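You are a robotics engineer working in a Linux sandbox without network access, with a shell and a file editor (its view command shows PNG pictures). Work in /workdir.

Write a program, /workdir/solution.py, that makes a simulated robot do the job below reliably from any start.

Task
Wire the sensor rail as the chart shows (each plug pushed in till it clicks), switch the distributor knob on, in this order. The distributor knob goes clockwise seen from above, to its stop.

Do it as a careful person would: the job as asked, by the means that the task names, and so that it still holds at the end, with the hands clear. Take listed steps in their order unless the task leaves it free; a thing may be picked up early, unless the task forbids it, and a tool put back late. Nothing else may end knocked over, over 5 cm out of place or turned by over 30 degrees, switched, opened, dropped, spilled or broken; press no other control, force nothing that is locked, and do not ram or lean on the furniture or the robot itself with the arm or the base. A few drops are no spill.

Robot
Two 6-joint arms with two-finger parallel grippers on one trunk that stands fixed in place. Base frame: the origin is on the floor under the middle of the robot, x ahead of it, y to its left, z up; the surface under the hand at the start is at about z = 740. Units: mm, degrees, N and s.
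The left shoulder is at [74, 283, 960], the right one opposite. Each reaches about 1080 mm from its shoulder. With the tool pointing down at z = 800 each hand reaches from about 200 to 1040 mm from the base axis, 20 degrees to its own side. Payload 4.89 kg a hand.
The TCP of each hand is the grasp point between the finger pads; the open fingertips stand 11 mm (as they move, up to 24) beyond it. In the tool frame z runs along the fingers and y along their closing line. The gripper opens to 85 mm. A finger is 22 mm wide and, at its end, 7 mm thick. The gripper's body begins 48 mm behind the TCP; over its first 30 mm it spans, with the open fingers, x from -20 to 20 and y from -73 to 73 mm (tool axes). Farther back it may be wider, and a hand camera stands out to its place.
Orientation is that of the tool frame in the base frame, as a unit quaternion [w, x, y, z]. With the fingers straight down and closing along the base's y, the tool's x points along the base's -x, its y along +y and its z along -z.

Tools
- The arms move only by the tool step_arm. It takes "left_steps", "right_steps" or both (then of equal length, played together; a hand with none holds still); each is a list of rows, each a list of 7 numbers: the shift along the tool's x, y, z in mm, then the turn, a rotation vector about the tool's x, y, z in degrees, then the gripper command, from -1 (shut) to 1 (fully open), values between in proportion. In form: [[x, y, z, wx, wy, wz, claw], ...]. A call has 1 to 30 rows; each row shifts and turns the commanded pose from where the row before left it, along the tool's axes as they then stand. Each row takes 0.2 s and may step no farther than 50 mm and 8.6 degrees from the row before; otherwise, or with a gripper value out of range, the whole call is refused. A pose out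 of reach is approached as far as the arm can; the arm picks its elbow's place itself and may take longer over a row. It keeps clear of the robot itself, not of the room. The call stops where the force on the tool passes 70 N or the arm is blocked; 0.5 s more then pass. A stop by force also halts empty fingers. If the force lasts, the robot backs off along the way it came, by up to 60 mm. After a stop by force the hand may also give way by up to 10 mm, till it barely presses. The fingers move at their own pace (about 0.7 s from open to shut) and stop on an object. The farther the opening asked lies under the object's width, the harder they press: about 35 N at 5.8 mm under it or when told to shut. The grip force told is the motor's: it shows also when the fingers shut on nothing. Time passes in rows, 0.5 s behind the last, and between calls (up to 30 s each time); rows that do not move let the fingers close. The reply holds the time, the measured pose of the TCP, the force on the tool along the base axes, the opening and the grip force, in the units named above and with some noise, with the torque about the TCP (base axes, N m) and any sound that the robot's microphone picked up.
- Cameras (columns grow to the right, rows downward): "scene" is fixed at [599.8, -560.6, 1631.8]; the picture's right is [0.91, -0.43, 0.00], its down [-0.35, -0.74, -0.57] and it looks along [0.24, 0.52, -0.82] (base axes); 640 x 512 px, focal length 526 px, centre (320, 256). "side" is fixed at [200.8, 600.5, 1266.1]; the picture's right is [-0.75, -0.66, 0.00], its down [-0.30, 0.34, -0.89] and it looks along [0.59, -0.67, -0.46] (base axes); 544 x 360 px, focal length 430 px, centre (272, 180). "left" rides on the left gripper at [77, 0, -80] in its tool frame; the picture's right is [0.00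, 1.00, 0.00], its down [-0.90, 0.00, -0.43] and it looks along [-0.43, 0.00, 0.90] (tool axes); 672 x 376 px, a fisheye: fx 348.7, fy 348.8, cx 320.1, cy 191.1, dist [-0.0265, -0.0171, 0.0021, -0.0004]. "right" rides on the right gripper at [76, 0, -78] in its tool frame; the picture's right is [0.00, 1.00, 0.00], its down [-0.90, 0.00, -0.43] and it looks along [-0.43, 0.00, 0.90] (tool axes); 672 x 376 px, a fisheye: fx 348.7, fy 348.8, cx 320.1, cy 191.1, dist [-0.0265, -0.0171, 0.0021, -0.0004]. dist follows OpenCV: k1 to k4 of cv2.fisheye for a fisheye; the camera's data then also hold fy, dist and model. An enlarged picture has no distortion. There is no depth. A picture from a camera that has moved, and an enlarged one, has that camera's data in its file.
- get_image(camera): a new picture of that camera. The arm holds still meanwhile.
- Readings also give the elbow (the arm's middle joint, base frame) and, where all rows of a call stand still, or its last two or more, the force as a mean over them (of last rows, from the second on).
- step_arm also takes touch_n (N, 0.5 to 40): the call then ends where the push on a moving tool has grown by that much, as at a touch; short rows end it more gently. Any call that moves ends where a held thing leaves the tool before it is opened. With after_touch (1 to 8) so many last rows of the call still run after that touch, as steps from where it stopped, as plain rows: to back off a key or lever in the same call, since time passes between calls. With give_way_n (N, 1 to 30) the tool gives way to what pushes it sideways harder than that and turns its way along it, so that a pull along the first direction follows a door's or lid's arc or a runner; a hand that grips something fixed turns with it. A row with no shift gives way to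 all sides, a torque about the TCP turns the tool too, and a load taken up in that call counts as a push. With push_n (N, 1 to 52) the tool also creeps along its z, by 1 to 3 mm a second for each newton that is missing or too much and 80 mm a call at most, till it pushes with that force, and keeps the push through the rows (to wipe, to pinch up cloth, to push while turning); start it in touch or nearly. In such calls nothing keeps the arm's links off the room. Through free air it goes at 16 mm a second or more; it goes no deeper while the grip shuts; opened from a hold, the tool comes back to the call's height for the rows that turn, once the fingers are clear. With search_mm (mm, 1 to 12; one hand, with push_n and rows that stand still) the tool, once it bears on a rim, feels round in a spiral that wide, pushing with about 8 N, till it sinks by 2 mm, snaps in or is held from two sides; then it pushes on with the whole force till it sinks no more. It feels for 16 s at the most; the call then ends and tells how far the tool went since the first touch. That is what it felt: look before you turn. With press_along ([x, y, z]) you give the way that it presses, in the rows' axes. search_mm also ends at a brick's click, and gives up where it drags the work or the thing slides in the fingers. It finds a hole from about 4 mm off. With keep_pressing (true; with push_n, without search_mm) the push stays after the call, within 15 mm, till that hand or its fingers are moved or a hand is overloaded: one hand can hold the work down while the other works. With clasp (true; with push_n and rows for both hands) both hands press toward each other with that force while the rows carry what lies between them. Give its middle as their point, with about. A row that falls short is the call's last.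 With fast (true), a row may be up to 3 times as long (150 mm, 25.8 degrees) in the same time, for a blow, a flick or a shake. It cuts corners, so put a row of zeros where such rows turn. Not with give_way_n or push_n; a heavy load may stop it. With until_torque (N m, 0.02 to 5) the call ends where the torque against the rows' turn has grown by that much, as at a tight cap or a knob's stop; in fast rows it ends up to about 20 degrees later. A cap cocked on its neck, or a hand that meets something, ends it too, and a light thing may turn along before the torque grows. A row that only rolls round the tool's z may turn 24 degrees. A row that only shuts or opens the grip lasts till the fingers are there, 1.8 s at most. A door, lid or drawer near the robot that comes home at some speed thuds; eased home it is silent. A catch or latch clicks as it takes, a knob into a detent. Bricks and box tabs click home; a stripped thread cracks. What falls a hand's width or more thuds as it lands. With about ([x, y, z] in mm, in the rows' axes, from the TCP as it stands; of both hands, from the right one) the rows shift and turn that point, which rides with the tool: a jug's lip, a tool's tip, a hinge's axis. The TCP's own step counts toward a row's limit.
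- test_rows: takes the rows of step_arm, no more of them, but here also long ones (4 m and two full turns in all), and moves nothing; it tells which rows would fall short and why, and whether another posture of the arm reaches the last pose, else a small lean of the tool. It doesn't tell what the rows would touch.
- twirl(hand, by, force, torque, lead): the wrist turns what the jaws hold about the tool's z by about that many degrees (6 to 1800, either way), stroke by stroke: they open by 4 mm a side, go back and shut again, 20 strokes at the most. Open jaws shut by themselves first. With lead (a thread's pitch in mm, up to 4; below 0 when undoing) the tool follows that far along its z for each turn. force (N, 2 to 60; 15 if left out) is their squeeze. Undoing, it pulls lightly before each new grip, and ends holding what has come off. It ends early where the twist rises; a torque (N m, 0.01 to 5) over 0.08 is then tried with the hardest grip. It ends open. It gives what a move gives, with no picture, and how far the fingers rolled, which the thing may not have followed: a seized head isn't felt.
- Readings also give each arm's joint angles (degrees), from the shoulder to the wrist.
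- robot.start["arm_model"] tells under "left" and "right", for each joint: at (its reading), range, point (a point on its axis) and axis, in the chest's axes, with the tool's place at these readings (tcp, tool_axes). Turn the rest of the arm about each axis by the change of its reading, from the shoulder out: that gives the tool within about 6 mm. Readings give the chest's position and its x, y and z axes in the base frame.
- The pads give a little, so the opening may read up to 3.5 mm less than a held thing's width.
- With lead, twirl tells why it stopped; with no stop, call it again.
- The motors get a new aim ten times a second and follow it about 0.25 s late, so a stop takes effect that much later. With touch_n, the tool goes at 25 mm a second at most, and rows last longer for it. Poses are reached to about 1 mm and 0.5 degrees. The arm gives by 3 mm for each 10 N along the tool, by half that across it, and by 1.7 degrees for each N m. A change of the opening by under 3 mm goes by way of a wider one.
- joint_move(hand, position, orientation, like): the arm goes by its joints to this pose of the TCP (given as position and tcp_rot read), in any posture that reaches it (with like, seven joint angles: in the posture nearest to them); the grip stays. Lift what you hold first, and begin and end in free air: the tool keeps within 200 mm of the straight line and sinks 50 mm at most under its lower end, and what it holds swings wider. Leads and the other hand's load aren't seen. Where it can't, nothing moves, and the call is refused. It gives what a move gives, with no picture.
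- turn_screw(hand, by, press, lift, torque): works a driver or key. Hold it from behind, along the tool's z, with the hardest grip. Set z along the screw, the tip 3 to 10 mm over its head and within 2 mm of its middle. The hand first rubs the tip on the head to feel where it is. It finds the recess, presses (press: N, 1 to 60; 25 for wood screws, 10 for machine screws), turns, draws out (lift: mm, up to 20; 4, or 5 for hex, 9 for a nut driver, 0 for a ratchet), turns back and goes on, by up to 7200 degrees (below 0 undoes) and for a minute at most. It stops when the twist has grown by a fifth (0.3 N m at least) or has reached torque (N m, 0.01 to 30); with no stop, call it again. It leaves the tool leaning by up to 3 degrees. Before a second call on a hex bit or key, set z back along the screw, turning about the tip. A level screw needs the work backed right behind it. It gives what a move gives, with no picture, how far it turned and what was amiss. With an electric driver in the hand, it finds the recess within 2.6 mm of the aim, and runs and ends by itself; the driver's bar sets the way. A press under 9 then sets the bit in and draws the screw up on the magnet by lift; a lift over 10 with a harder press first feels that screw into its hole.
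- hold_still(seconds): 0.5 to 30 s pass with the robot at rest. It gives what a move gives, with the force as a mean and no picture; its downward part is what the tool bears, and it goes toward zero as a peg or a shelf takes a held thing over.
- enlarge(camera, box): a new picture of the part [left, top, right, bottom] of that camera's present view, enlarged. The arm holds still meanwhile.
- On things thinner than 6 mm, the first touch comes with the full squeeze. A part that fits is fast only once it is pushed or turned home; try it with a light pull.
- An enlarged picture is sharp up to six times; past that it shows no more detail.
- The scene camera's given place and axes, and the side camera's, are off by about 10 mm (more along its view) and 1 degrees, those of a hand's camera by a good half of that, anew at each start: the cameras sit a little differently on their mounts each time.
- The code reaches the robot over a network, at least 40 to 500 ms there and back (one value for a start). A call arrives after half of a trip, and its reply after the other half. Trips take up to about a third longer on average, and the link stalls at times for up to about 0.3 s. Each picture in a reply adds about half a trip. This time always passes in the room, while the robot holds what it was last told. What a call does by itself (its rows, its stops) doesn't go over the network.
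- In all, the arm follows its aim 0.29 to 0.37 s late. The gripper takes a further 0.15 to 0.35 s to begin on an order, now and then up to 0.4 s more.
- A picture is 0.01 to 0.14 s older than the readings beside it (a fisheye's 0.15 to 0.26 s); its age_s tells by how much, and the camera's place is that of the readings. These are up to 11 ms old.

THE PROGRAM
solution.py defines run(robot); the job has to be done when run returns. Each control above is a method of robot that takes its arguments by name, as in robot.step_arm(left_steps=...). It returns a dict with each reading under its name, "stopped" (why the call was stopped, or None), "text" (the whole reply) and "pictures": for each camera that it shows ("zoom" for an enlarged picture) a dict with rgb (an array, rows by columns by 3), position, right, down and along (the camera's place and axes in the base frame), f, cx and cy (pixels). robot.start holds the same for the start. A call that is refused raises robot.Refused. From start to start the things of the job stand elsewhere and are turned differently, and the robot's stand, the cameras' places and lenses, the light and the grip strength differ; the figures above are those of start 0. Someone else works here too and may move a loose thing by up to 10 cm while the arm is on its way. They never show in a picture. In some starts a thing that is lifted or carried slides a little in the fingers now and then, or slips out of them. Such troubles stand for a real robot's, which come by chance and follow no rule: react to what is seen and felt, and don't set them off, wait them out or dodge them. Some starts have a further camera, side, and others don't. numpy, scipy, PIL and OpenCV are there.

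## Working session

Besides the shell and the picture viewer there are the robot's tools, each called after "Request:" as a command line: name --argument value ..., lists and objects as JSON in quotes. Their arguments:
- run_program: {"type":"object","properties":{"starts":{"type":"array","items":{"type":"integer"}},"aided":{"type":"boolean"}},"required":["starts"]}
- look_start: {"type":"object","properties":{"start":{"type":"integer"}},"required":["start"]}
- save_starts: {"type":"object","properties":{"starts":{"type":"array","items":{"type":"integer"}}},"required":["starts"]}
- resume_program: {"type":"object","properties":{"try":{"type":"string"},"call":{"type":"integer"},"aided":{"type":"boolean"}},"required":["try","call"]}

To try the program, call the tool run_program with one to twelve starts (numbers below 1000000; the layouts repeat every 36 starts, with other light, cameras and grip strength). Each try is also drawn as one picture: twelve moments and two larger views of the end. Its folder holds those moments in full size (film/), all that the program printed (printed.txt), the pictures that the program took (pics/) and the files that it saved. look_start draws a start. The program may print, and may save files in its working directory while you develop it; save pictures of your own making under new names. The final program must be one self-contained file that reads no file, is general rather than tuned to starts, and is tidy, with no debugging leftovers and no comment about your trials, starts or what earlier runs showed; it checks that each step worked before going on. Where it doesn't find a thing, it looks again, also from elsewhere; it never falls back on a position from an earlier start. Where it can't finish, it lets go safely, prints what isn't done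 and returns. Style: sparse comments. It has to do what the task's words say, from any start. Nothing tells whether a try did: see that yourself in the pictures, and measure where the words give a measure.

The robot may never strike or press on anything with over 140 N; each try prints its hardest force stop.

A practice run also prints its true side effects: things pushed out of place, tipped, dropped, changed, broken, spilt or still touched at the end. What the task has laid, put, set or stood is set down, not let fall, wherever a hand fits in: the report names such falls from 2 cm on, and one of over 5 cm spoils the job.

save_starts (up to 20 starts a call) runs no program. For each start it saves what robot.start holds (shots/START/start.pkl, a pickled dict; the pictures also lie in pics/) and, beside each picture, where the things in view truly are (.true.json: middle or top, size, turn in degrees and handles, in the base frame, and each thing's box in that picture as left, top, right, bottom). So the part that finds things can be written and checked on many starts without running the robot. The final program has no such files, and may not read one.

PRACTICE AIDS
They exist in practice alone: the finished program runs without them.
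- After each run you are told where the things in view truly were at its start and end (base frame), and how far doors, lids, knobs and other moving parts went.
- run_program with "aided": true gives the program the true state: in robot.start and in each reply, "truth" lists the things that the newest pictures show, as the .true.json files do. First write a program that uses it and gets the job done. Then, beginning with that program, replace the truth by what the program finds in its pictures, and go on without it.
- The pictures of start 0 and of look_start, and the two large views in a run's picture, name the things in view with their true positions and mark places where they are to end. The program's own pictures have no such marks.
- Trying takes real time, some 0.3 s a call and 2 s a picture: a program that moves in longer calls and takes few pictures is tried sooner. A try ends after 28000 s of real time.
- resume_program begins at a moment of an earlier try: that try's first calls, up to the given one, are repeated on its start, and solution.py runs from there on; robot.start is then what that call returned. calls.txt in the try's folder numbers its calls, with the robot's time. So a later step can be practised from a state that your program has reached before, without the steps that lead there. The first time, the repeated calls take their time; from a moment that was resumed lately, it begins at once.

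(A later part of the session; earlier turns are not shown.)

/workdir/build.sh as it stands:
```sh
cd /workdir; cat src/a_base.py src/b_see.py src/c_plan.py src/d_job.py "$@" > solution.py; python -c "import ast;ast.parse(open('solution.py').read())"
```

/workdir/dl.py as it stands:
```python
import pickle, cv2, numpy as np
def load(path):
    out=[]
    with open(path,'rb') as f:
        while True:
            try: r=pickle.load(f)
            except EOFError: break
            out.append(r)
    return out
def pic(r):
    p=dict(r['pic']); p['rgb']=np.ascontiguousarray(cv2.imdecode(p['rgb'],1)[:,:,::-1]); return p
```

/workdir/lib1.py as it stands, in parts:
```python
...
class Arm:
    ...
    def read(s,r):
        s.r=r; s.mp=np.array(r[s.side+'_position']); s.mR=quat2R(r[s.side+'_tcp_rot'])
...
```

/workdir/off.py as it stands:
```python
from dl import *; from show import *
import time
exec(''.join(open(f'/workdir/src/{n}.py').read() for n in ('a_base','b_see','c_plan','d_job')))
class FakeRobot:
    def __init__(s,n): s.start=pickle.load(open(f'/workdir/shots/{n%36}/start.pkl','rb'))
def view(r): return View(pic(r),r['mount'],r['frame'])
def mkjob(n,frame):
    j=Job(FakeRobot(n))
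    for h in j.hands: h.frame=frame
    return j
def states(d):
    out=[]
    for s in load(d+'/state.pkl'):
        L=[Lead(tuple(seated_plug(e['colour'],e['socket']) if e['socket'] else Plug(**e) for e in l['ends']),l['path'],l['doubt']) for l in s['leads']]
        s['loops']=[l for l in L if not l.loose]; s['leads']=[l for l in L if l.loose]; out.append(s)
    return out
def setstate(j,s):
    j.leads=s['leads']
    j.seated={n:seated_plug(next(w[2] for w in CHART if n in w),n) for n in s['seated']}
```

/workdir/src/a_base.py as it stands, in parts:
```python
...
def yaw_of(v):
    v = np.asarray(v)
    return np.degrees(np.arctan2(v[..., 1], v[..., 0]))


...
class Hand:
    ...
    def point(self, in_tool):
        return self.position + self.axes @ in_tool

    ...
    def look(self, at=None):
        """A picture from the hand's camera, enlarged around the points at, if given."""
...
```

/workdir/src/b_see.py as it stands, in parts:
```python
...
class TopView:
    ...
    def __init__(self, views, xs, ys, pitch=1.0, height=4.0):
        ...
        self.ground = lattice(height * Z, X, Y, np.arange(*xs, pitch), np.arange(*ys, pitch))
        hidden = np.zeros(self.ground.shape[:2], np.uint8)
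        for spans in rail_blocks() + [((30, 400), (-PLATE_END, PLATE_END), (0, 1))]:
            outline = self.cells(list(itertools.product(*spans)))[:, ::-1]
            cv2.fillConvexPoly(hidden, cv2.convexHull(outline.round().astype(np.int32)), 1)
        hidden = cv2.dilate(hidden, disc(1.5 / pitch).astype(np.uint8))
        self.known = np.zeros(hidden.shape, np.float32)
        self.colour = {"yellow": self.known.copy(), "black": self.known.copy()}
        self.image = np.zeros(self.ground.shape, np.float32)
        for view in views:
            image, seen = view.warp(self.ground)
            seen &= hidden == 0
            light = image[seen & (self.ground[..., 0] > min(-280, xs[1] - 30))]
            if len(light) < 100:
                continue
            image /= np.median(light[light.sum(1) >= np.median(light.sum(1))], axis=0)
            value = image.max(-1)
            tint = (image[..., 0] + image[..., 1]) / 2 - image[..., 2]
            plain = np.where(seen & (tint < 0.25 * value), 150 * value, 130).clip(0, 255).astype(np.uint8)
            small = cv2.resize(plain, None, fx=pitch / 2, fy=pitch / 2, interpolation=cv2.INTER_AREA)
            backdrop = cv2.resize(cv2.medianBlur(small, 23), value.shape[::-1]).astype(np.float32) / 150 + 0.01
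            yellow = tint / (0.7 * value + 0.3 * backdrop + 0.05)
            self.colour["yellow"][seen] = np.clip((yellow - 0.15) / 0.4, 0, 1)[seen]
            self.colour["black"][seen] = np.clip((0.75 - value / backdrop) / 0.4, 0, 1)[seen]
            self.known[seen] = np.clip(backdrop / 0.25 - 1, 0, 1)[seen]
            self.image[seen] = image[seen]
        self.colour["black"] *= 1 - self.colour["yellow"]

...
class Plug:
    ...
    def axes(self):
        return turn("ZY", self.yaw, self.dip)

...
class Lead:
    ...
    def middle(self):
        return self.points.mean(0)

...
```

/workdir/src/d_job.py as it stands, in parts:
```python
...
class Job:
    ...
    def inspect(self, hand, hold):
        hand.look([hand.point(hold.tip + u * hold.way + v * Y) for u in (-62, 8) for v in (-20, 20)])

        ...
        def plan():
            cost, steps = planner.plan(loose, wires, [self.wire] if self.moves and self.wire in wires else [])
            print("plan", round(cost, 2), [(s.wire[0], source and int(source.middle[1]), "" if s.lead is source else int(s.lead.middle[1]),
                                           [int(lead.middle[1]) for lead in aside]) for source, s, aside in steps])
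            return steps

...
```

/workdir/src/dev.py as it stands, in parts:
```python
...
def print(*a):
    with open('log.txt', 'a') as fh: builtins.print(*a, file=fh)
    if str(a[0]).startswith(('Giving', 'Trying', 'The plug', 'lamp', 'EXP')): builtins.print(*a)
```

```bash
cd /workdir; cat src/d_job.py; cat src/dev.py; cat chk.py
```

```text
@dataclass
class Hold:
    """A plug in the fingers, or hanging from them by its cable: its tip and its direction in the tool's frame."""
    tip: np.ndarray
    way: np.ndarray
    least_opening: float

    def pose(self, tip, yaw=0.0):
        """The tool's pose that holds the plug level, with its tip at a point."""
        axes = tool_axes(yaw, np.degrees(np.arctan2(self.way[2], -self.way[0])))
        return tip - axes @ self.tip, axes


class Job:
    def __init__(self, robot):
        self.robot = robot
        self.hands = [Hand(robot, "left"), Hand(robot, "right")]
        self.hand = self.hands[1]
        self.seated = {}
        self.leads = []
        self.refused = []
        self.left_lying = []
        self.wire = None
        self.moves = []
        self.pops = 0
        self.setbacks = 0

    def use(self, hand):
        for other in self.hands:
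            if other is not hand:
                other.park()
        self.hand = hand
        return hand

    def prepare(self):
        frame = find_rail(self.use(self.hands[1]))
        for hand in self.hands[::-1]:
            hand.frame = frame
            calibrate(self.use(hand))
            frame = hand.frame

    @property
    def open_wires(self):
        return [wire for wire in CHART if not all(name in self.seated for name in wire[:2])]

    @property
    def loops(self):
        return [finished(wire) for wire in CHART if wire not in self.open_wires]

    def hands_near(self, point):
        """Both hands, the handier one for this place first."""
        side = (self.hand.frame[0] @ point + self.hand.frame[1])[1]
        return sorted(self.hands, key=lambda hand: -hand.sign * side - 200 * (hand is self.hand))

    def view_from(self, eye):
        hand = self.use(self.hands_near(eye)[0])
        poses = (hand.camera_pose(eye - lower * Z, tool_axes(0, -2)) for lower in range(0, 300, 20))
        pose = next(p for p in poses if hand.spare_reach(*p) > 10)
        hand.go(hand.rise(150) + [pose], opening=18, step=48, settle=1)
        bands = [np.array(band) + eye[1] for band in ((-620, -410, -200), (200, 410, 620), (-210, 0, 210))]
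        views = [hand.look(lattice(np.zeros(3), X, Y, [-400, 40], band)) for band in bands if abs(band[1]) < 600]
        return TopView(views, (-420, 110), (-620, 620))

    def survey(self):
        """Find the leads that still have a loose plug, from as many viewpoints as it takes. Returns the last view."""
        found, wires = [], self.open_wires
        for eye in ((-280, 0, 560), (-160, 380, 520), (-160, -380, 520), (-340, 0, 480)):
            top = self.view_from(np.array(eye, float))
            if not wires:
                break
            for plug in self.seated.values():
                top.hide(plug)
            for colour in sorted({wire[2] for wire in wires}):
                mine = [wire for wire in wires if wire[2] == colour]
                seated = [self.seated[name] for wire in mine for name in wire[:2] if name in self.seated]
                if sum(lead.colour == colour for lead in found) < len(mine):
                    leads = find_leads(top, colour, len(mine), seated, self.leads)
                    found += [lead for lead in leads if not any(known.has(p) for known in found for p in lead.ends)]
            if len(found) >= len(wires):
                break
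        self.leads = found
        return top

    def has_room(self, pose):
        """Whether the gripper keeps off the rail and the seated plugs."""
        if pose[0][0] < -120:
            return True
        gaps = [gripper_gap(pose, plug.points) - PLUG_R for plug in self.seated.values()]
        return min(gaps + [gripper_gap(pose, rail_points())]) > 3

    def hand_that_reaches(self, poses):
        return next((hand for hand in self.hands_near((poses[0][0] + poses[-1][0]) / 2) if hand.reaches(poses)), None)

    def choose_hand(self, point, yaw, goal, goal_yaw=0.0, pitches=(15, 20, 25, 10)):
        """A hand and a pitch with which the fingers can grasp at one point and go to another, or None."""
        for pitch in pitches:
            ends = grasp_pose(point, yaw, pitch), grasp_pose(goal, goal_yaw, pitch)
            if abs(yaw) < 135 and self.has_room(ends[0]):
                hand = self.hand_that_reaches([(place + rise * Z, axes) for place, axes in ends for rise in (0, 90)])
                if hand:
                    return hand, pitch
        return None

    def hand_for(self, plug, socket):
        if any(np.linalg.norm(plug.position - place) < 6 for place in self.refused):
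            return None
        return self.choose_hand(plug.along(BODY_MIDDLE), plug.yaw, seated_plug(plug.colour, socket).along(BODY_MIDDLE))

    def can_lift(self, lead):
        return all(np.linalg.norm(lead.middle - place) > 8 for place in self.left_lying)

    def cables_besides(self, lead, index):
        """All cables, but for the stretch of this lead around one place along its path."""
        rest = lead.path[np.abs(np.arange(len(lead.path)) - index) > 14]
        return [replace(other, path=rest) if other is lead else other for other in self.leads + self.loops]

    def crowded(self, pose, lead, index, opening, own_plug=None):
        leads = self.cables_besides(lead, index)
        plugs = [end for other in leads for end in other.ends if end is not own_plug]
        return crowding(pose, plugs, [other.path for other in leads], opening)

    def cable_grips(self, lead, indices):
        """Where the fingers have room on a lead's cable, as (crowding, index, point, yaw toward the left plug)."""
        for i in indices:
            point, yaw = lead.path[i] * [1, 1, 0] + CABLE_R * Z, float(yaw_of(lead.path[i - 3] - lead.path[i + 3]))
            crowd = self.crowded(grasp_pose(point, yaw), lead, i, CABLE_OPENING)
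            if crowd < 0.9 + 0.06 * self.setbacks and all(np.linalg.norm(point - place) > 14 for place in self.refused):
                yield crowd + max(0, TABLE_EDGE - 15 - point[0]) / 150, i, point, yaw

    def hover(self, hand, point, yaw, pitch, aside=0.0):
        """A close picture of a point along the line on which the fingers would approach it, or from beside that."""
        point_aside = point + aside * heading(np.array(yaw + 90))
        poses = (hand.camera_pose(point_aside - 215 * tool_axes(yaw, pitch + more)[:, 2], tool_axes(yaw, pitch + more + lean))
                 for more in (0, 7, 14, -7) for lean in range(-8, 8, 2))
        pose = next((p for p in poses if hand.spare_reach(*p) > 8), None)
        if pose is None:
            raise Trouble("the place is out of the camera's reach")
        self.use(hand).go(hand.rise(135) + [pose], opening=OPENING, step=48, settle=2)
        return close_view(hand.look(lattice(point, X, Y, [-48, 48], [-48, 48])), point)

    def check_clear(self, top, cables, point, yaw, inner, outer):
        """Shadows can pass for a black cable, so black counts only where one is known to be near."""
        near = any(distance_to(point[:2], lead.path[:, :2]) < 32 for lead in cables if lead.colour == "black")
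        if clutter_beside(top, ["yellow"] + ["black"] * near, point, yaw, inner, outer) > 18 * max(1, self.setbacks - 4):
            raise Trouble("a cable lies in the fingers' way")

    def close_on(self, hand, point, yaw, pitch, opening, widths):
        """Come down along the fingers, and shut them on a thing whose width is to be within widths."""
        position, axes = grasp_pose(point, yaw, pitch)
        back = -axes[:, 2]
        hand.go([(position + 100 * back, axes), (position + 62 * back, axes)], opening=opening)
        hand.trim(lambda: position + 62 * back - hand.position, 1.2, 2)
        stopped = hand.shift(-56 * back, step=5, touch_n=10)
        if not stopped:
            hand.shift(position - (3 if point[2] < PLUG_R + 2 else 0) * back - hand.position, step=1, touch_n=4)
        if hand.position[2] > position[2] + 3.2:
            raise Trouble("the fingers met something on their way down")
        hand.grip(0)
        if not widths[0] < hand.opening < widths[1]:
            raise Trouble(f"the fingers closed to {hand.opening:.1f} mm")

    def take_plug(self, hand, lead, guess, pitch):
        self.refused.append(guess.position)
        point = guess.along(BODY_MIDDLE)
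        top = self.hover(hand, point, guess.yaw, pitch)
        seen = find_again(top, guess)
        if seen is None:
            raise Trouble("the plug is not where it was")
        cables = self.cables_besides(lead, lead.index_of(guess))
        self.check_clear(top, cables, seen.along(BODY_MIDDLE), seen.yaw, 9.5, OPENING / 2 + 8)
        toward = np.sign((hand.frame[0].T @ (hand.shoulder - hand.frame[1]) - point) @ heading(np.array(guess.yaw + 90)))
        plug = fit_plug([top, self.hover(hand, point, guess.yaw, pitch, 85 * toward)], seen)
        print("  fit", plug.position.round(1), round(plug.yaw), round(plug.dip), round(plug.score, 2))
        if plug.score < 0.3 or plug.position[2] > 40:
            raise Trouble("the plug's outline could not be made out")
        self.close_on(hand, plug.along(BODY_MIDDLE), plug.yaw, np.clip(pitch - plug.dip, 5, 30), OPENING, PLUG_WIDTHS)
        self.refused = []
        tip, way = hand.axes.T @ (plug.along(TIP) - hand.position), hand.axes.T @ plug.axes[:, 0]
        return Hold(tip * [1, 0, 1], unit(way * [1, 0, 1]), PLUG_WIDTHS[0] - 0.5)

    def take_cable(self, hand, lead, index, point, yaw):
        self.refused.append(point)
        top = self.hover(hand, point, yaw, 0)
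        seen = find_cable(top, lead.colour, point, yaw)
        if seen is None:
            raise Trouble("the cable is not where it was")
        self.check_clear(top, self.cables_besides(lead, index), *seen, 6.5, CABLE_OPENING / 2 + 8)
        self.close_on(hand, *seen, 0, CABLE_OPENING, CABLE_WIDTHS)
        self.refused = []

    def haul(self, hand, poses, least_opening, **how):
        """Move with a lead in the fingers."""
        stopped = hand.follow(poses, step=20, **how)
        if hand.opening < least_opening:
            raise Trouble("the lead slipped out of the fingers")
        if stopped or np.linalg.norm(hand.position - poses[-1][0]) > 8:
            raise Trouble("the lead could not be carried to its place")

    def carry(self, hand, hold, tip, yaw=0.0, height=80.0):
        """Over everything else to a place above the tip's goal, slowly enough to feel a cable going taut."""
        above, axes = hold.pose(tip * [1, 1, 0] + height * Z, yaw)
        lifted = hand.target + hand.axes[:, 2] * min(above[2] - hand.target[2], height) / hand.axes[2, 2]
        self.haul(hand, [(lifted, None), (above, axes)], hold.least_opening, touch_n=7)

    def push_in(self, hand, hold, socket):
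        """Returns whether the plug clicked in."""
        mouth = socket_point(socket)
        self.carry(hand, hold, mouth - 14 * X)
        if hand.follow([hold.pose(mouth - 14 * X)], step=5, touch_n=8) or hand.opening < hold.least_opening:
            return False
        self.inspect(hand, hold)
        hand.trim(lambda: (mouth - hand.point(hold.tip)) * [0, 1, 1], 0.7)
        mark = len(hand.heard)
        hand.shift(8 * X, step=4, touch_n=8) or hand.shift(24 * X, step=1, touch_n=17)
        print("  insert", socket, (hand.point(hold.tip) - mouth).round(1), hand.heard[mark:])
        if "snap" not in hand.heard[mark:] and hand.opening > hold.least_opening:
            hand.follow([], settle=3, push_n=20, search_mm=6, press_along=list(hand.axes.T @ X))
            hand.aim = hand.measured
            print("  search", socket, (hand.point(hold.tip) - mouth).round(1), hand.heard[mark:], hand.reply["stopped"])
        if "snap" in hand.heard[mark:]:
            return True
        hand.shift((mouth - 16 * X - hand.point(hold.tip)) * X, step=4)
        return False

    def inspect(self, hand, hold):
        hand.look([hand.point(hold.tip + u * hold.way + v * Y) for u in (-62, 8) for v in (-20, 20)])

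    def let_go(self, hand):
        """Open just enough, as a neighbouring plug may be close, and draw back along the fingers."""
        hand.move(hand.position, opening=max(18.0, hand.opening if hand.claw > -1 else 0))
        hand.follow([(hand.target - 70 * hand.axes[:, 2], None)], step=15)

    def put_down(self, hand, hold, spot):
        self.carry(hand, hold, spot.along(TIP), spot.yaw)
        if not hand.follow([hold.pose(spot.along(TIP) + 8 * Z, spot.yaw)], step=5, touch_n=7):
            hand.shift(-10 * Z, step=1, touch_n=4)
        self.let_go(hand)

    def plug_in(self, lead, plug, socket):
        print("plug", plug.colour, plug.position.round(), round(plug.yaw), "->", socket)
        choice = self.hand_for(plug, socket)
        if choice is None:
            raise Trouble("the plug cannot be grasped")
        hand, pitch = choice
        hold = self.take_plug(hand, lead, plug, pitch)
        if not self.push_in(hand, hold, socket):
            self.put_down(hand, hold, replace(plug, position=plug.position - max(0, plug.position[0] + 60) * X))
            raise Trouble(f"the plug did not click into {socket}")
        self.seated[socket] = seated_plug(plug.colour, socket)
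        self.leads[self.leads.index(lead)] = replace(lead, ends=tuple(self.seated[socket] if end is plug else end for end in lead.ends))
        self.moves, self.left_lying = [], []
        self.let_go(hand)

    def lay_out(self, lead, spots):
        """Lift a lead by its bend, clear of all else, and lay it out on the best of the spots that a hand can reach."""
        middle = len(lead.path) // 2
        covered = any(depth_in(footprint(loop), lead.points) > 0 for loop in self.loops)
        plugs = np.mean([end.position for end in lead.ends], axis=0)
        grips = [(2 * crowd + abs(i - middle) / 8, i, point, yaw)
                 for crowd, i, point, yaw in self.cable_grips(lead, range(middle - 11, middle + 12))]
        for (_, i, point, yaw), (_, spot) in sorted(itertools.product(grips, spots), key=lambda pair: pair[0][0] + pair[1][0]):
            yaw = wrap(2 * yaw) / 2
            hang = HANG + 4 * abs(i - middle)
            up = arch(point, yaw, hang, (0.0 if covered else 0.6) * (plugs - point) * [1, 1, 0])
            hands = (hand for hand in self.hands_near((point + spot.middle) / 2) if hand.reaches([up[0], up[-1]]))
            hand = next((hand for hand in hands if laying(hand, spot, yaw, hang)), None)
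            if hand:
                break
        else:
            self.refused = []
            self.left_lying.append(lead.middle)
            raise Trouble("the lead cannot be lifted")
        print("relay", lead.colour, lead.middle[:2].round(), "at", 4 * (i - middle), "->", spot.bend[:2].round())
        self.moves.append(spot)
        down = laying(hand, spot, yaw, hang)
        self.take_cable(hand, lead, i, point, yaw)
        self.haul(hand, [(place + hand.target - up[0][0], None) for place, _ in up[1:]], CABLE_WIDTHS[0], touch_n=7)
        self.haul(hand, down[:1], CABLE_WIDTHS[0], settle=3)
        self.haul(hand, down[1:-1] + [(down[-1][0] + 12 * Z, None)], CABLE_WIDTHS[0])
        hand.shift(-11 * Z, step=2, touch_n=4)
        self.let_go(hand)

    def drag(self, lead, plug, socket):
        """Draw the loose plug of a half-wired lead by its cable to where it can be grasped for its socket."""
        fixed, end = partner_of(socket), lead.index_of(plug)
        spots = []
        for spot in (swung(plug.colour, fixed, float(yaw)) for yaw in range(-110, 111, 5) if abs(yaw) > 20):
            cost = np.linalg.norm(spot.position - plug.position) / 600 + (spot.yaw * (SOCKETS[socket] - SOCKETS[fixed]) < 0)
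            cost += sum(2 * crowded_by(spot, other) for other in self.leads if other is not lead) + 3 * (not self.hand_for(spot, socket))
            spots.append((cost + sum(2 * hindrance(spot, wire) for wire in CHART if wire not in self.open_wires), spot))
        options = []
        for crowd, i, point, yaw in self.cable_grips(lead, [abs(end - n) for n in range(7, 46, 2)]):
            length = 4 * abs(i - end)
            enclosed = any(depth_in(footprint(loop), point[None]) > 0 for loop in self.loops)
            for cost, spot in spots:
                goal = spot.along(TAIL - length)
                cost += 2 * crowd + 1.5 * enclosed + length / 120 + max(0, TABLE_EDGE + 30 - goal[0]) / 40
                cost += crowding(grasp_pose(goal, spot.yaw), [], [loop.path for loop in self.loops], CABLE_OPENING)
                options.append((cost, i, point, wrap(yaw + 180 * (end > 0)), length, spot))
        for _, i, point, yaw, length, spot in sorted(options, key=itemgetter(0)):
            choice = self.choose_hand(point, yaw, spot.along(TAIL - length), spot.yaw, [0])
            if choice:
                break
        else:
            self.refused = []
            raise Trouble("neither the plug nor its cable can be grasped")
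        print("drag", plug.colour, plug.position.round(), round(plug.yaw), "at", length, "->", spot.position.round(), round(spot.yaw))
        hand = choice[0]
        self.take_cable(hand, lead, i, point, yaw)
        hand.shift(hand.axes[:, 0] * np.clip(plug.along(TIP)[0] + 60, 10, 70) + 8 * Z, step=10, touch_n=5)
        self.put_down(hand, Hold(np.array([TAIL - TIP - length, 0, FINGERTIP - PLUG_R]), -X, CABLE_WIDTHS[0]), spot)

    def feel_seated(self, plugs):
        """Grip each plug where it should sit and push it home. Returns whether all were there."""
        lost = False
        for plug in plugs:
            point = plug.along(BODY_MIDDLE)
            print("feel", plug.socket)
            position, axes = grasp_pose(point, 0, 20)
            hand = self.hand_that_reaches([(position, axes)])
            self.use(hand).go(hand.rise(150) + [(position - 100 * axes[:, 2], axes)], opening=18.5, step=48)
            try:
                self.close_on(hand, point, 0, 20, 18.5, PLUG_WIDTHS)
                hand.shift(12 * X, step=1, touch_n=17)
            except Trouble:
                if hand.claw == -1 and hand.opening < PLUG_WIDTHS[0]:
                    print(f"The plug in {plug.socket} has come out.")
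                    del self.seated[plug.socket]
                    lost = True
            self.let_go(hand)
        return not lost

    def recover(self):
        """After a step that went wrong: set down what is held, and get clear."""
        hand = self.hand
        if hand.claw == -1 and hand.opening > 2 and hand.position[2] > 35:
            if hand.position[0] > -75:
                hand.shift((-75 - hand.position[0]) * X, step=10, touch_n=6)
            hand.shift((24 - hand.position[2]) * Z, step=4, touch_n=5)
        self.let_go(hand)

    def advance(self):
        """Take the next step: plug something in, or make room for that."""
        planner = Planner(self.hands, self.hand_for, self.can_lift, self.moves)
        loose = [lead for lead in self.leads if len(lead.loose) == 2]
        begun = [lead for lead in self.leads if len(lead.loose) == 1]
        wires = [wire for wire in self.open_wires if not any(name in self.seated for name in wire[:2])]

        def plan():
            cost, steps = planner.plan(loose, wires, [self.wire] if self.moves and self.wire in wires else [])
            print("plan", round(cost, 2), [(s.wire[0], source and int(source.middle[1]), "" if s.lead is source else int(s.lead.middle[1]),
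                                           [int(lead.middle[1]) for lead in aside]) for source, s, aside in steps])
            return steps

        def move(lead, steps, keep_clear=(), goal=None):
            def clash(spot):
                others = 1.5 * sum(overlap(spot, other) for other in self.leads if other is not lead)
                if goal:
                    return others + 12 * (not planner.lifters(spot) & planner.layers(goal))
                return others + 1.5 * sum(step.blocked_by(spot) for step in keep_clear) + 0.5 * sum(overlap(spot, loop) for loop in self.loops)

            self.lay_out(lead, planner.parking(lead, loose, wires, [step.wire for _, step, _ in steps], clash))

        if begun:
            lead, plug = begun[0], begun[0].loose[0]
            socket = partner_of(next(end.socket for end in lead.ends if end.socket))
            free = self.hand_for(plug, socket) and self.crowded(usual_grasp(plug), lead, lead.index_of(plug), OPENING, plug) < 1.0
            in_way = [other for other in loose if planner.lifters(other) and crowded_by(plug, other) > (0.75 if free else 0.3)]
            if in_way and len(self.moves) < 3:
                move(in_way[0], plan())
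            elif free:
                self.plug_in(lead, plug, socket)
            else:
                self.drag(lead, plug, socket)
            return
        steps = plan()
        if not steps:
            raise Trouble("no lead for the open wires was found")
        source, step, aside = steps[0]
        self.wire = step.wire
        if aside:
            move(max(aside, key=step.blocked_by), steps, [step])
        elif step.lead is not source:
            move(source, steps, goal=step.lead)
        else:
            self.plug_in(source, step.first, step.socket)

    def wire_up(self):
        for _ in range(80):
            try:
                pops = sum(hand.heard.count("pop") for hand in self.hands)
                if pops > self.pops:
                    self.feel_seated(list(self.seated.values()))
                    self.pops = pops
                top = self.survey()
                if self.open_wires:
                    self.advance()
                elif self.feel_seated([plug for plug in self.seated.values() if not still_seated(top, plug)]):
                    return
                self.setbacks = 0
            except Trouble as trouble:
                print(f"Trying again: {trouble}.")
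                self.recover()
                self.setbacks += 1
                if self.setbacks > 14:
                    break
        raise Trouble("the wiring could not be finished")

    def lamp_light(self, hand):
        """How bright the distributor's lamp is, against the housing around it."""
        pose = next(p for p in (hand.facing(LAMP, 230, tool_axes(0, pitch)) for pitch in range(5, 50, 5)) if hand.spare_reach(*p) > 10)
        hand.go(hand.rise(170) + [pose], opening=60, settle=2)
        view = hand.look(lattice(LAMP, X, Y, [-40, 40], [-30, 90]))
        image, _ = view.warp(lattice(LAMP, X, Y, np.arange(-10, 10.1, 0.5), np.arange(-10, 10.1, 0.5)))
        return np.median(image[16:25, 16:25, 1]) / np.median(image[..., 1])

    def switch_on(self):
        def pose(hand, lean, yaw, lift):
            outward = yaw_of(KNOB - hand.frame[0].T @ (hand.shoulder - hand.frame[1]))
            axes = turn("ZYZ", outward, -lean, yaw - outward) @ tool_axes()
            return KNOB + (3 + lean / 6) * Z - (FINGERTIP + lift) * axes[:, 2], axes

        hand, lean = next((hand, lean) for lean in range(0, 40, 3) for hand in self.hands_near(KNOB)
                          if hand.spare_reach(*pose(hand, lean, 0, 0)) > 15)
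        self.use(hand)
        for _ in range(3):
            light = self.lamp_light(hand)
            hand.go([pose(hand, lean, 45, 60), pose(hand, lean, 45, 25)], opening=34)
            hand.trim(lambda: pose(hand, lean, 45, 25)[0] - hand.position, 1.0)
            hand.follow([pose(hand, lean, 45, 0)], step=3, touch_n=6)
            hand.grip(10)
            hand.follow([pose(hand, lean, yaw, 0) for yaw in range(42, -73, -3)], until_torque=0.4)
            end = float(yaw_of(-hand.axes[:, 0]))
            print("knob", lean, end, hand.heard[-14:], hand.opening, hand.reply["stopped"])
            hand.move(hand.position, hand.axes, opening=30)
            hand.follow([(hand.target - 60 * hand.axes[:, 2], None)], step=15)
            after = self.lamp_light(hand)
            print("lamp", light, after)
            if after > 0.9:
                return
        raise Trouble("the lamp did not come on")


def run(robot):
    job = Job(robot)
    try:
        job.prepare()
        job.wire_up()
        job.switch_on()
    except (Trouble, robot.Refused) as trouble:
        job.recover()
        missing = [f"the lead from {a} to {b}" for a, b, _ in job.open_wires] + ["switching the distributor on"]
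        print(f"Giving up: {trouble}. Not done: {', '.join(missing)}.")
    for hand in job.hands:
        hand.park()


import pickle, time as _time
LOG = []
def _jpg(p):
    q = dict(p); q['rgb'] = cv2.imencode('.jpg', p['rgb'][:, :, ::-1], [cv2.IMWRITE_JPEG_QUALITY, 96, cv2.IMWRITE_JPEG_SAMPLING_FACTOR, cv2.IMWRITE_JPEG_SAMPLING_FACTOR_444])[1]; return q
_look = Hand.look
def _dev_look(self, at=None):
    import sys
    v = _look(self, at)
    f = sys._getframe(1)
    while f.f_code.co_name.startswith('<'): f = f.f_back
    rec = dict(tag=f.f_code.co_name, side=self.side, pic=_jpg(v.picture), mount=self.mount.copy(), frame=self.frame, pos=self.position, axes=self.axes,
               opening=self.opening, clock=self.reply['clock'], truth=_TRUTH.get('t'))
    with open('log.pkl', 'ab') as fh: pickle.dump(rec, fh)
    return v
Hand.look = _dev_look
_TRUTH = {}
class _Spy:
    def __init__(s, r): s._r = r; s.start = r.start; s.Refused = r.Refused; s.n = 0
    def __getattr__(s, k):
        f = getattr(s._r, k)
        def g(**kw):
            r = f(**kw); s.n += 1
            if 'truth' in r and r['pictures']: _TRUTH['t'] = r['truth']
            if k == 'step_arm':
                import sys
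                side = 'left' if 'left_steps' in kw else 'right'
                fr = sys._getframe(1); names = []
                while fr and len(names) < 3:
                    if fr.f_code.co_name not in ('follow', 'move', 'shift', 'go', 'g'): names.append(fr.f_code.co_name)
                    fr = fr.f_back
                extra = [l[:110] for l in r['text'].split('\n') if not l.startswith(('left', 'right', 'chest', 'clock'))]
                with open('trace.txt', 'a') as fh: builtins.print(s.n, r['clock'], side[0], '<'.join(names[:2]), r[side + '_position'], 'F', r[side + '_ft_force'], 'o', r[side + '_opening'], r[side + '_gripper_force'], *extra, file=fh)
            return r
        return g
_run = run
def run(robot):
    _run(_Spy(robot))

_survey = Job.survey
_vf = Job.view_from
_N = [0]
def _dev_vf(self, eye):
    self._top = _vf(self, eye); self._views = getattr(self, '_views', 0) + 1
    if self._views == 1: self._top0 = self._top
    return self._top
def _dev_survey(self):
    self._views = 0; before = self.leads
    out = _survey(self)
    top = self._top0
    im = np.ascontiguousarray((top.image * 170).clip(0, 255).astype(np.uint8)[..., ::-1])
    cv2.imwrite('raw%02d.jpg' % _N[0], im[::-1, ::-1])
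    for l in self.leads + self.loops:
        cv2.polylines(im, [top.cells(l.path)[:, ::-1].round().astype(np.int32)], False, (255, 0, 0), 1)
        for p, c in zip(l.ends, ((0, 0, 255), (0, 160, 0))):
            a, b = top.cells(p.along(np.array([-18., 27])))[:, ::-1].round().astype(int)
            cv2.arrowedLine(im, tuple(map(int, a)), tuple(map(int, b)), c, 1)
    cv2.imwrite('top%02d.jpg' % _N[0], im[::-1, ::-1])
    with open('state.pkl', 'ab') as fh:
        pickle.dump(dict(n=_N[0], clock=self.hand.reply['clock'], seated=list(self.seated), views=self._views,
            leads=[dict(doubt=l.doubt, path=l.path, ends=[vars(p) for p in l.ends]) for l in self.leads + self.loops]), fh)
    print('S%d t=%.0f views %d leads %d/%d doubt' % (_N[0], self.hand.reply['clock'], self._views, len(self.leads), len(self.open_wires)), [int(l.doubt) for l in self.leads])
    _N[0] += 1
    return out
Job.view_from = _dev_vf; Job.survey = _dev_survey

import builtins
def print(*a):
    with open('log.txt', 'a') as fh: builtins.print(*a, file=fh)
    if str(a[0]).startswith(('Giving', 'Trying', 'The plug', 'lamp', 'EXP')): builtins.print(*a)
# check the end state of aided runs against the logged truth
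from off import *
import sys
for d in sys.argv[1:]:
    L=load(d+'/log.pkl'); r=[r for r in L if r['tag']=='view_from' and r['truth']]
    fr=r[-1]['frame']; seen={}
    for rec in r[-3:]:
        T=rec['truth']; T=T if isinstance(T,list) else T.get('things')
        cur=None
        for t in T:
            if 'centre' not in t: continue
            p=fr[0].T@(np.array(t['centre'])-fr[1])
            if t['name'].endswith('lead'): cur=(t['name'].split()[0],tuple(t['centre']))
            elif 'plug' in t['name'] and cur:
                n=min(SOCKETS,key=lambda n:abs(SOCKETS[n]-p[1]))
                if np.linalg.norm(p-socket_point(n)-SEATED_X*X)<3.5: seen.setdefault(cur,set()).add(n)
    got={(frozenset(v),k[0]) for k,v in seen.items()}
    print(d,[w[0] for w in CHART if (frozenset(w[:2]),w[2]) not in got] or 'all six wires right')
```

```bash
cd /workdir; ls runs | tail -12; ls runs/$(ls runs | tail -1); cat off.py
```

```text
018_start19
018_start24
018_start30
018_start4
019_start16
019_start19
019_start20
019_start23
019_start28
019_start29
019_start33
019_start35
calls.txt
film
film.png
log.pkl
log.txt
pics
printed.txt
raw00.jpg
raw01.jpg
raw02.jpg
raw03.jpg
raw04.jpg
raw05.jpg
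raw06.jpg
raw07.jpg
raw08.jpg
raw09.jpg
raw10.jpg
raw11.jpg
raw12.jpg
raw13.jpg
raw14.jpg
raw15.jpg
raw16.jpg
solution.py
state.pkl
top00.jpg
top01.jpg
top02.jpg
top03.jpg
top04.jpg
top05.jpg
top06.jpg
top07.jpg
top08.jpg
top09.jpg
top10.jpg
top11.jpg
top12.jpg
top13.jpg
top14.jpg
top15.jpg
top16.jpg
trace.txt
from dl import *; from show import *
import time
exec(''.join(open(f'/workdir/src/{n}.py').read() for n in ('a_base','b_see','c_plan','d_job')))
class FakeRobot:
    def __init__(s,n): s.start=pickle.load(open(f'/workdir/shots/{n%36}/start.pkl','rb'))
def view(r): return View(pic(r),r['mount'],r['frame'])
def mkjob(n,frame):
    j=Job(FakeRobot(n))
    for h in j.hands: h.frame=frame
    return j
def states(d):
    out=[]
    for s in load(d+'/state.pkl'):
        L=[Lead(tuple(seated_plug(e['colour'],e['socket']) if e['socket'] else Plug(**e) for e in l['ends']),l['path'],l['doubt']) for l in s['leads']]
        s['loops']=[l for l in L if not l.loose]; s['leads']=[l for l in L if l.loose]; out.append(s)
    return out
def setstate(j,s):
    j.leads=s['leads']
    j.seated={n:seated_plug(next(w[2] for w in CHART if n in w),n) for n in s['seated']}
```

```bash
cd /workdir; cat > t16.py <<'E'
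from off import *
import sys
d=sys.argv[1]
L=load(d+'/log.pkl'); r=[r for r in L if r['tag']=='view_from' and r['truth']]
rec=r[-1]; fr=rec['frame']
T=rec['truth']; T=T if isinstance(T,list) else T.get('things')
for t in T:
    c=t.get('centre')
    print(t['name'], None if c is None else (fr[0].T@(np.array(c)-fr[1])).round(), [k for k in t if k not in('name','centre')])
E
python t16.py runs/019_start35; cat runs/019_start35/printed.txt | tail -5
```

```text
yellow lead [-115. -163.   26.] ['corners', 'top_z']
yellow plug [-18. -46.  44.] ['size', 'yaw', 'tilt', 'foot_top_z']
yellow plug [ -17. -290.   45.] ['size', 'yaw', 'tilt', 'foot_top_z']
yellow lead [-131.  164.   25.] ['corners', 'top_z']
yellow plug [-17. 230.  45.] ['size', 'yaw', 'tilt', 'foot_top_z']
yellow plug [-17. 105.  45.] ['size', 'yaw', 'tilt', 'foot_top_z']
black lead [-124.   69.   24.] ['corners', 'top_z']
black plug [-17. 170.  45.] ['size', 'yaw', 'tilt', 'foot_top_z']
black plug [-17. -15.  45.] ['size', 'yaw', 'tilt', 'foot_top_z']
black lead [-124.  -80.   23.] ['corners', 'top_z']
black plug [-17.  15.  45.] ['size', 'yaw', 'tilt', 'foot_top_z']
black plug [ -16. -170.   45.] ['size', 'yaw', 'tilt', 'foot_top_z']
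yellow lead [-121.  182.   23.] ['corners', 'top_z']
yellow plug [-18. 290.  44.] ['size', 'yaw', 'tilt', 'foot_top_z']
yellow plug [-17.  75.  45.] ['size', 'yaw', 'tilt', 'foot_top_z']
yellow lead [-129. -176.   25.] ['corners', 'top_z']
lamp 0.46875 2.1681416
```

View /workdir/runs/019_start35/film.png

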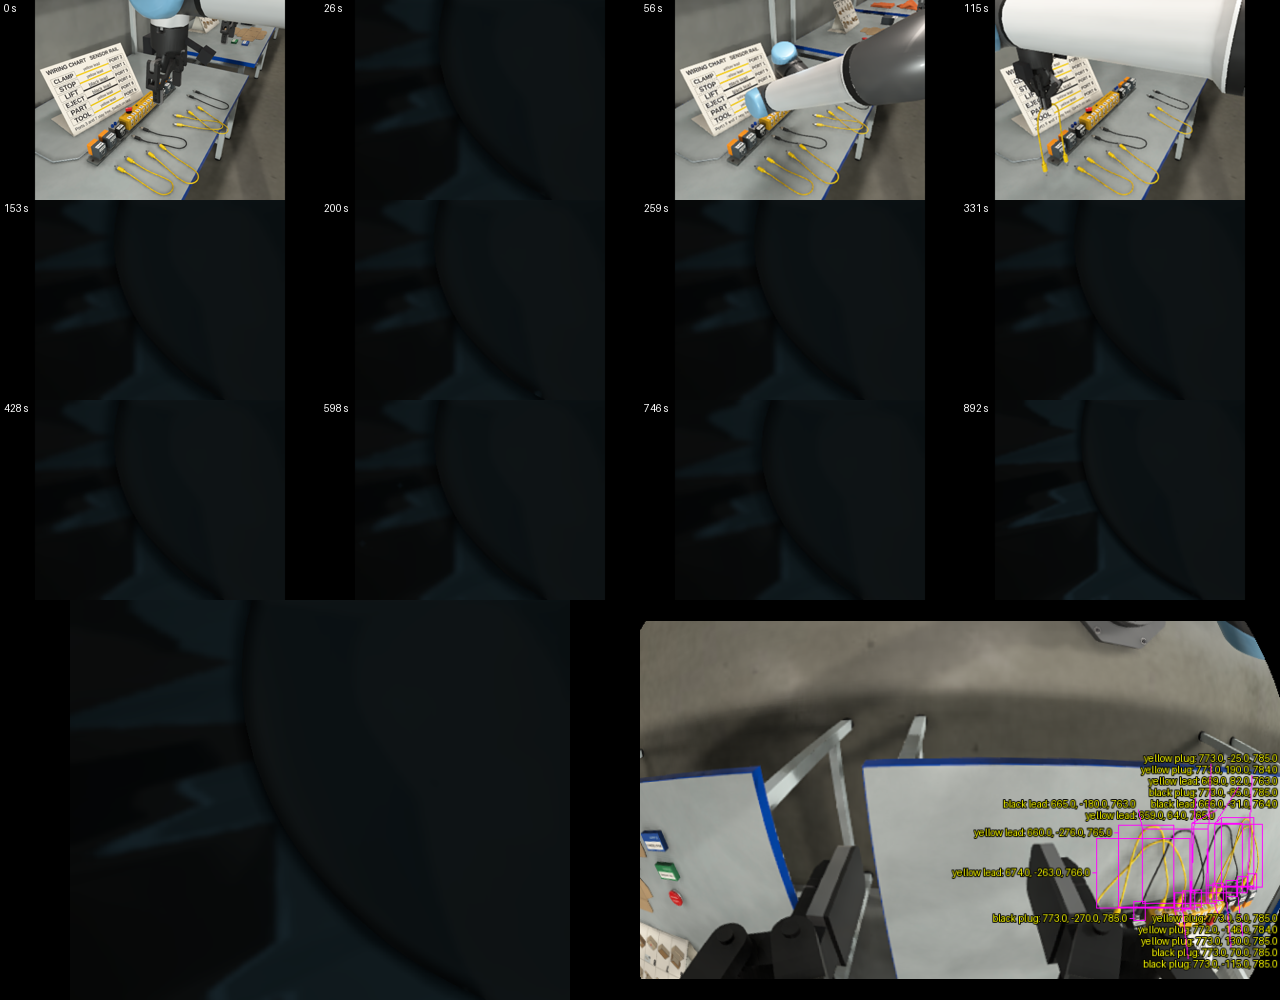

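```bash
cd /workdir; cat > t17.py <<'E'
import pickle, numpy as np
for n in range(36):
    s=pickle.load(open(f'shots/{n}/start.pkl','rb'))
    P=s['pictures']
    print(n, {k:np.round(P[k]['position']).astype(int).tolist() for k in P if k in('scene','side')}, np.round(s['left_position']).astype(int), np.round(s['right_position']).astype(int))
E
python t17.py; grep -n "park" runs/019_start35/trace.txt | head -4; grep -m2 -n "elbow" runs/019_start35/calls.txt | head
```

```text
0 {'scene': [600, -561, 1632], 'side': [201, 600, 1266]} [ 602  341 1128] [ 521 -208 1137]
1 {'scene': [862, -849, 1659], 'side': [356, -1031, 1350]} [ 533  173 1144] [ 596 -436 1092]
2 {'scene': [269, -618, 1445], 'side': [389, 781, 1181]} [ 618  280 1124] [ 532 -178 1108]
3 {'scene': [434, -681, 1510], 'side': [556, 699, 1320]} [ 597  240 1140] [ 522 -205 1097]
4 {'scene': [560, 370, 1718], 'side': [267, 651, 1134]} [ 461  110 1171] [ 548 -332 1186]
5 {'scene': [434, -801, 1407], 'side': [236, 683, 1166]} [ 557  269 1098] [ 507 -238 1133]
6 {'scene': [-29, -889, 1574], 'side': [329, 710, 1200]} [ 539  304 1107] [ 531 -179 1186]
7 {'scene': [704, -690, 1627], 'side': [222, 559, 1295]} [ 518  214 1182] [ 506 -240 1131]
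8 {'scene': [227, 157, 1701], 'side': [-215, 667, 1388]} [ 528  188 1184] [ 577 -308 1157]
9 {'scene': [631, -721, 1614], 'side': [235, 611, 1216]} [ 536  165 1129] [ 551 -254 1183]
10 {'scene': [186, -731, 1379], 'side': [12, 841, 1306]} [ 453  142 1189] [ 501 -252 1189]
11 {'scene': [917, 377, 1698], 'side': [218, 654, 1218]} [ 610  256 1118] [ 631 -318 1122]
12 {'scene': [521, 1079, 1642], 'side': [150, -635, 1147]} [ 542  307 1085] [ 536 -165 1149]
13 {'scene': [-81, -764, 1605], 'side': [430, 747, 1200]} [ 590  174 1124] [ 499 -254 1156]
14 {'scene': [711, 569, 1547], 'side': [18, -849, 1127]} [ 532  176 1122] [ 486 -280 1175]
15 {'scene': [202, -675, 1396], 'side': [251, 732, 1332]} [ 471  305 1184] [ 535 -167 1184]
16 {'scene': [1164, 194, 1678], 'side': [237, 627, 1298]} [ 531  180 1190] [ 563 -250 1102]
17 {'scene': [166, -823, 1394], 'side': [27, 535, 1204]} [ 466   87 1167] [ 653 -360 1105]
18 {'scene': [192, 722, 1427], 'side': [133, -823, 1154]} [ 591  308 1178] [ 529 -186 1106]
19 {'scene': [528, -803, 1480], 'side': [-235, -1396, 1204]} [ 532  176 1092] [ 521 -304 1108]
20 {'scene': [325, -937, 1657], 'side': [-180, 763, 1245]} [ 493  267 1131] [ 460 -117 1183]
21 {'scene': [403, -837, 1432], 'side': [230, 598, 1256]} [ 456  130 1182] [ 506 -241 1134]
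22 {'scene': [226, 1374, 1819], 'side': [75, -644, 1136]} [ 485  280 1129] [ 547 -122 1109]
23 {'scene': [334, -806, 1596], 'side': [53, -1309, 1189]} [ 545  131 1098] [ 595 -349 1141]
24 {'scene': [695, 761, 1476], 'side': [349, -754, 1274]} [ 555  258 1084] [ 595 -226 1101]
25 {'scene': [422, 952, 1588], 'side': [539, -831, 1276]} [ 498  258 1112] [ 536 -164 1122]
26 {'scene': [686, 810, 1791], 'side': [109, -772, 1231]} [ 540  150 1175] [ 544 -306 1142]
27 {'scene': [65, -711, 1434], 'side': [179, 648, 1152]} [ 539  156 1167] [ 646 -320 1118]
28 {'scene': [717, 704, 1415], 'side': [175, -788, 1158]} [ 528  190 1136] [ 552 -368 1165]
29 {'scene': [318, 624, 1393], 'side': [348, -816, 1123]} [ 567  247 1144] [ 607 -303 1107]
30 {'scene': [673, 663, 1576], 'side': [274, -768, 1182]} [ 542  287 1108] [ 527 -191 1139]
31 {'scene': [673, -448, 1708], 'side': [314, 862, 1251]} [ 660  412 1090] [ 540 -152 1147]
32 {'scene': [256, 576, 1439], 'side': [267, -930, 1112]} [ 533  174 1184] [ 551 -331 1154]
33 {'scene': [101, 883, 1600], 'side': [114, -1163, 1249]} [ 552  306 1158] [ 518 -213 1142]
34 {'scene': [69, 246, 1549], 'side': [355, -850, 1255]} [ 514  223 1191] [ 513 -225 1121]
35 {'scene': [312, 623, 1401], 'side': [269, -835, 1320]} [ 519  213 1134] [ 506 -240 1130]
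1:1 2.9 l park<use [379.5, 680.7, 1132.2] F [0.0, -0.1, -0.2] o 85.2 0.1
10:18 30.9 r park<use [379.2, -679.8, 1127.9] F [0.5, -0.2, 0.5] o 85.2 0.1
18:33 61.1 l park<use [379.3, 680.9, 1130.5] F [0.1, 0.2, 0.3] o 85.2 0.1
20:38 78.5 r park<use [378.2, -680.3, 1127.9] F [0.2, -0.2, -0.7] o 17.9 0.0
```

```bash
cd /workdir; cp -r src src_v2; python - <<'E'
import re
def sub(path, a, b, n=1):
    s=open(path).read(); assert s.count(a)>=1, a; open(path,'w').write(s.replace(a,b))
D='src/d_job.py'
s=open(D).read()
# drop debug prints
s=re.sub(r'\n +print\("  fit".*','',s)
s=re.sub(r'\n +print\("  insert".*','',s)
s=re.sub(r'\n +print\("  search".*','',s)
s=re.sub(r'\n +print\("plug".*','',s)
s=re.sub(r'\n +print\("relay".*','',s)
s=re.sub(r'\n +print\("drag".*','',s)
s=re.sub(r'\n +print\("feel".*','',s)
open(D,'w').write(s)
sub(D,"        self.inspect(hand, hold)\n","")
sub(D,'''    def inspect(self, hand, hold):
        hand.look([hand.point(hold.tip + u * hold.way + v * Y) for u in (-62, 8) for v in (-20, 20)])

''','')
sub(D,'''            cost, steps = planner.plan(loose, wires, [self.wire] if self.moves and self.wire in wires else [])
            print("plan", round(cost, 2), [(s.wire[0], source and int(source.middle[1]), "" if s.lead is source else int(s.lead.middle[1]),
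                                           [int(lead.middle[1]) for lead in aside]) for source, s, aside in steps])
            return steps
''','''            return planner.plan(loose, wires, [self.wire] if self.moves and self.wire in wires else [])[1]
''')
sub(D,'''            end = float(yaw_of(-hand.axes[:, 0]))
            print("knob", lean, end, hand.heard[-14:], hand.opening, hand.reply["stopped"])
''','')
B='src/b_see.py'
sub(B,"        self.image = np.zeros(self.ground.shape, np.float32)\n","")
sub(B,"            self.image[seen] = image[seen]\n","")
E
grep -n "print" src/d_job.py; grep -h "knob\|lamp" runs/019*/log.txt runs/018*/log.txt
```

```text
251:        covered = any(depth_in(footprint(loop), lead.points) > 0 for loop in self.loops)
287:            enclosed = any(depth_in(footprint(loop), point[None]) > 0 for loop in self.loops)
318:                    print(f"The plug in {plug.socket} has come out.")
390:                print(f"Trying again: {trouble}.")
424:            print("lamp", light, after)
439:        print(f"Giving up: {trouble}. Not done: {', '.join(missing)}.")
knob 3 -63.000646164846415 apheard: click 16.0 stopped in row 7 (left hand): the torque grew by the amount asked; the commanded pose is now the measured one
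lamp 0.44915253 2.0731707
knob 12 -52.26093942787352 apheard: click 13.1 stopped in row 4 (right hand): the torque grew by the amount asked; the commanded pose is now the measured one
lamp 0.48305085 1.9318181
knob 9 -59.089013685606325 apheard: click 14.7 stopped in row 6 (left hand): the torque grew by the amount asked; the commanded pose is now the measured one
lamp 0.42592594 2.1891892
knob 0 -64.19149435283693 apheard: click 15.6 stopped in row 8 (right hand): the torque grew by the amount asked; the commanded pose is now the measured one
lamp 0.43956044 2.4757283
knob 0 -58.094275935906325 apheard: click 14.2 stopped in row 6 (right hand): the torque grew by the amount asked; the commanded pose is now the measured one
lamp 0.45132744 1.9921875
knob 3 -57.39843564769464 apheard: click 14.1 stopped in row 6 (left hand): the torque grew by the amount asked; the commanded pose is now the measured one
lamp 0.40441176 1.7708334
knob 0 -57.19586705649326 apheard: click 13.6 stopped in row 6 (right hand): the torque grew by the amount asked; the commanded pose is now the measured one
lamp 0.4318182 2.5
knob 0 -55.781879169605034 apheard: click 13.3 stopped in row 6 (right hand): the torque grew by the amount asked; the commanded pose is now the measured one
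lamp 0.46875 2.1681416
knob 0 -59.13907748019845 apheard: click 14.4 stopped in row 6 (right hand): the torque grew by the amount asked; the commanded pose is now the measured one
lamp 0.42944786 1.4739884
knob 12 -52.33971941343747 apheard: click 13.9 stopped in row 4 (right hand): the torque grew by the amount asked; the commanded pose is now the measured one
lamp 0.4827586 1.9465649
knob 0 -60.85332894914707 apheard: click 15.1 stopped in row 7 (left hand): the torque grew by the amount asked; the commanded pose is now the measured one
lamp 0.4117647 2.2178218
knob 12 -60.17070177636365 apheard: click 15.3 stopped in row 6 (left hand): the torque grew by the amount asked; the commanded pose is now the measured one
lamp 0.424 1.8613138
knob 0 -57.511517964897635 apheard: click 13.8 stopped in row 6 (right hand): the torque grew by the amount asked; the commanded pose is now the measured one
lamp 0.4224138 1.8613138
```

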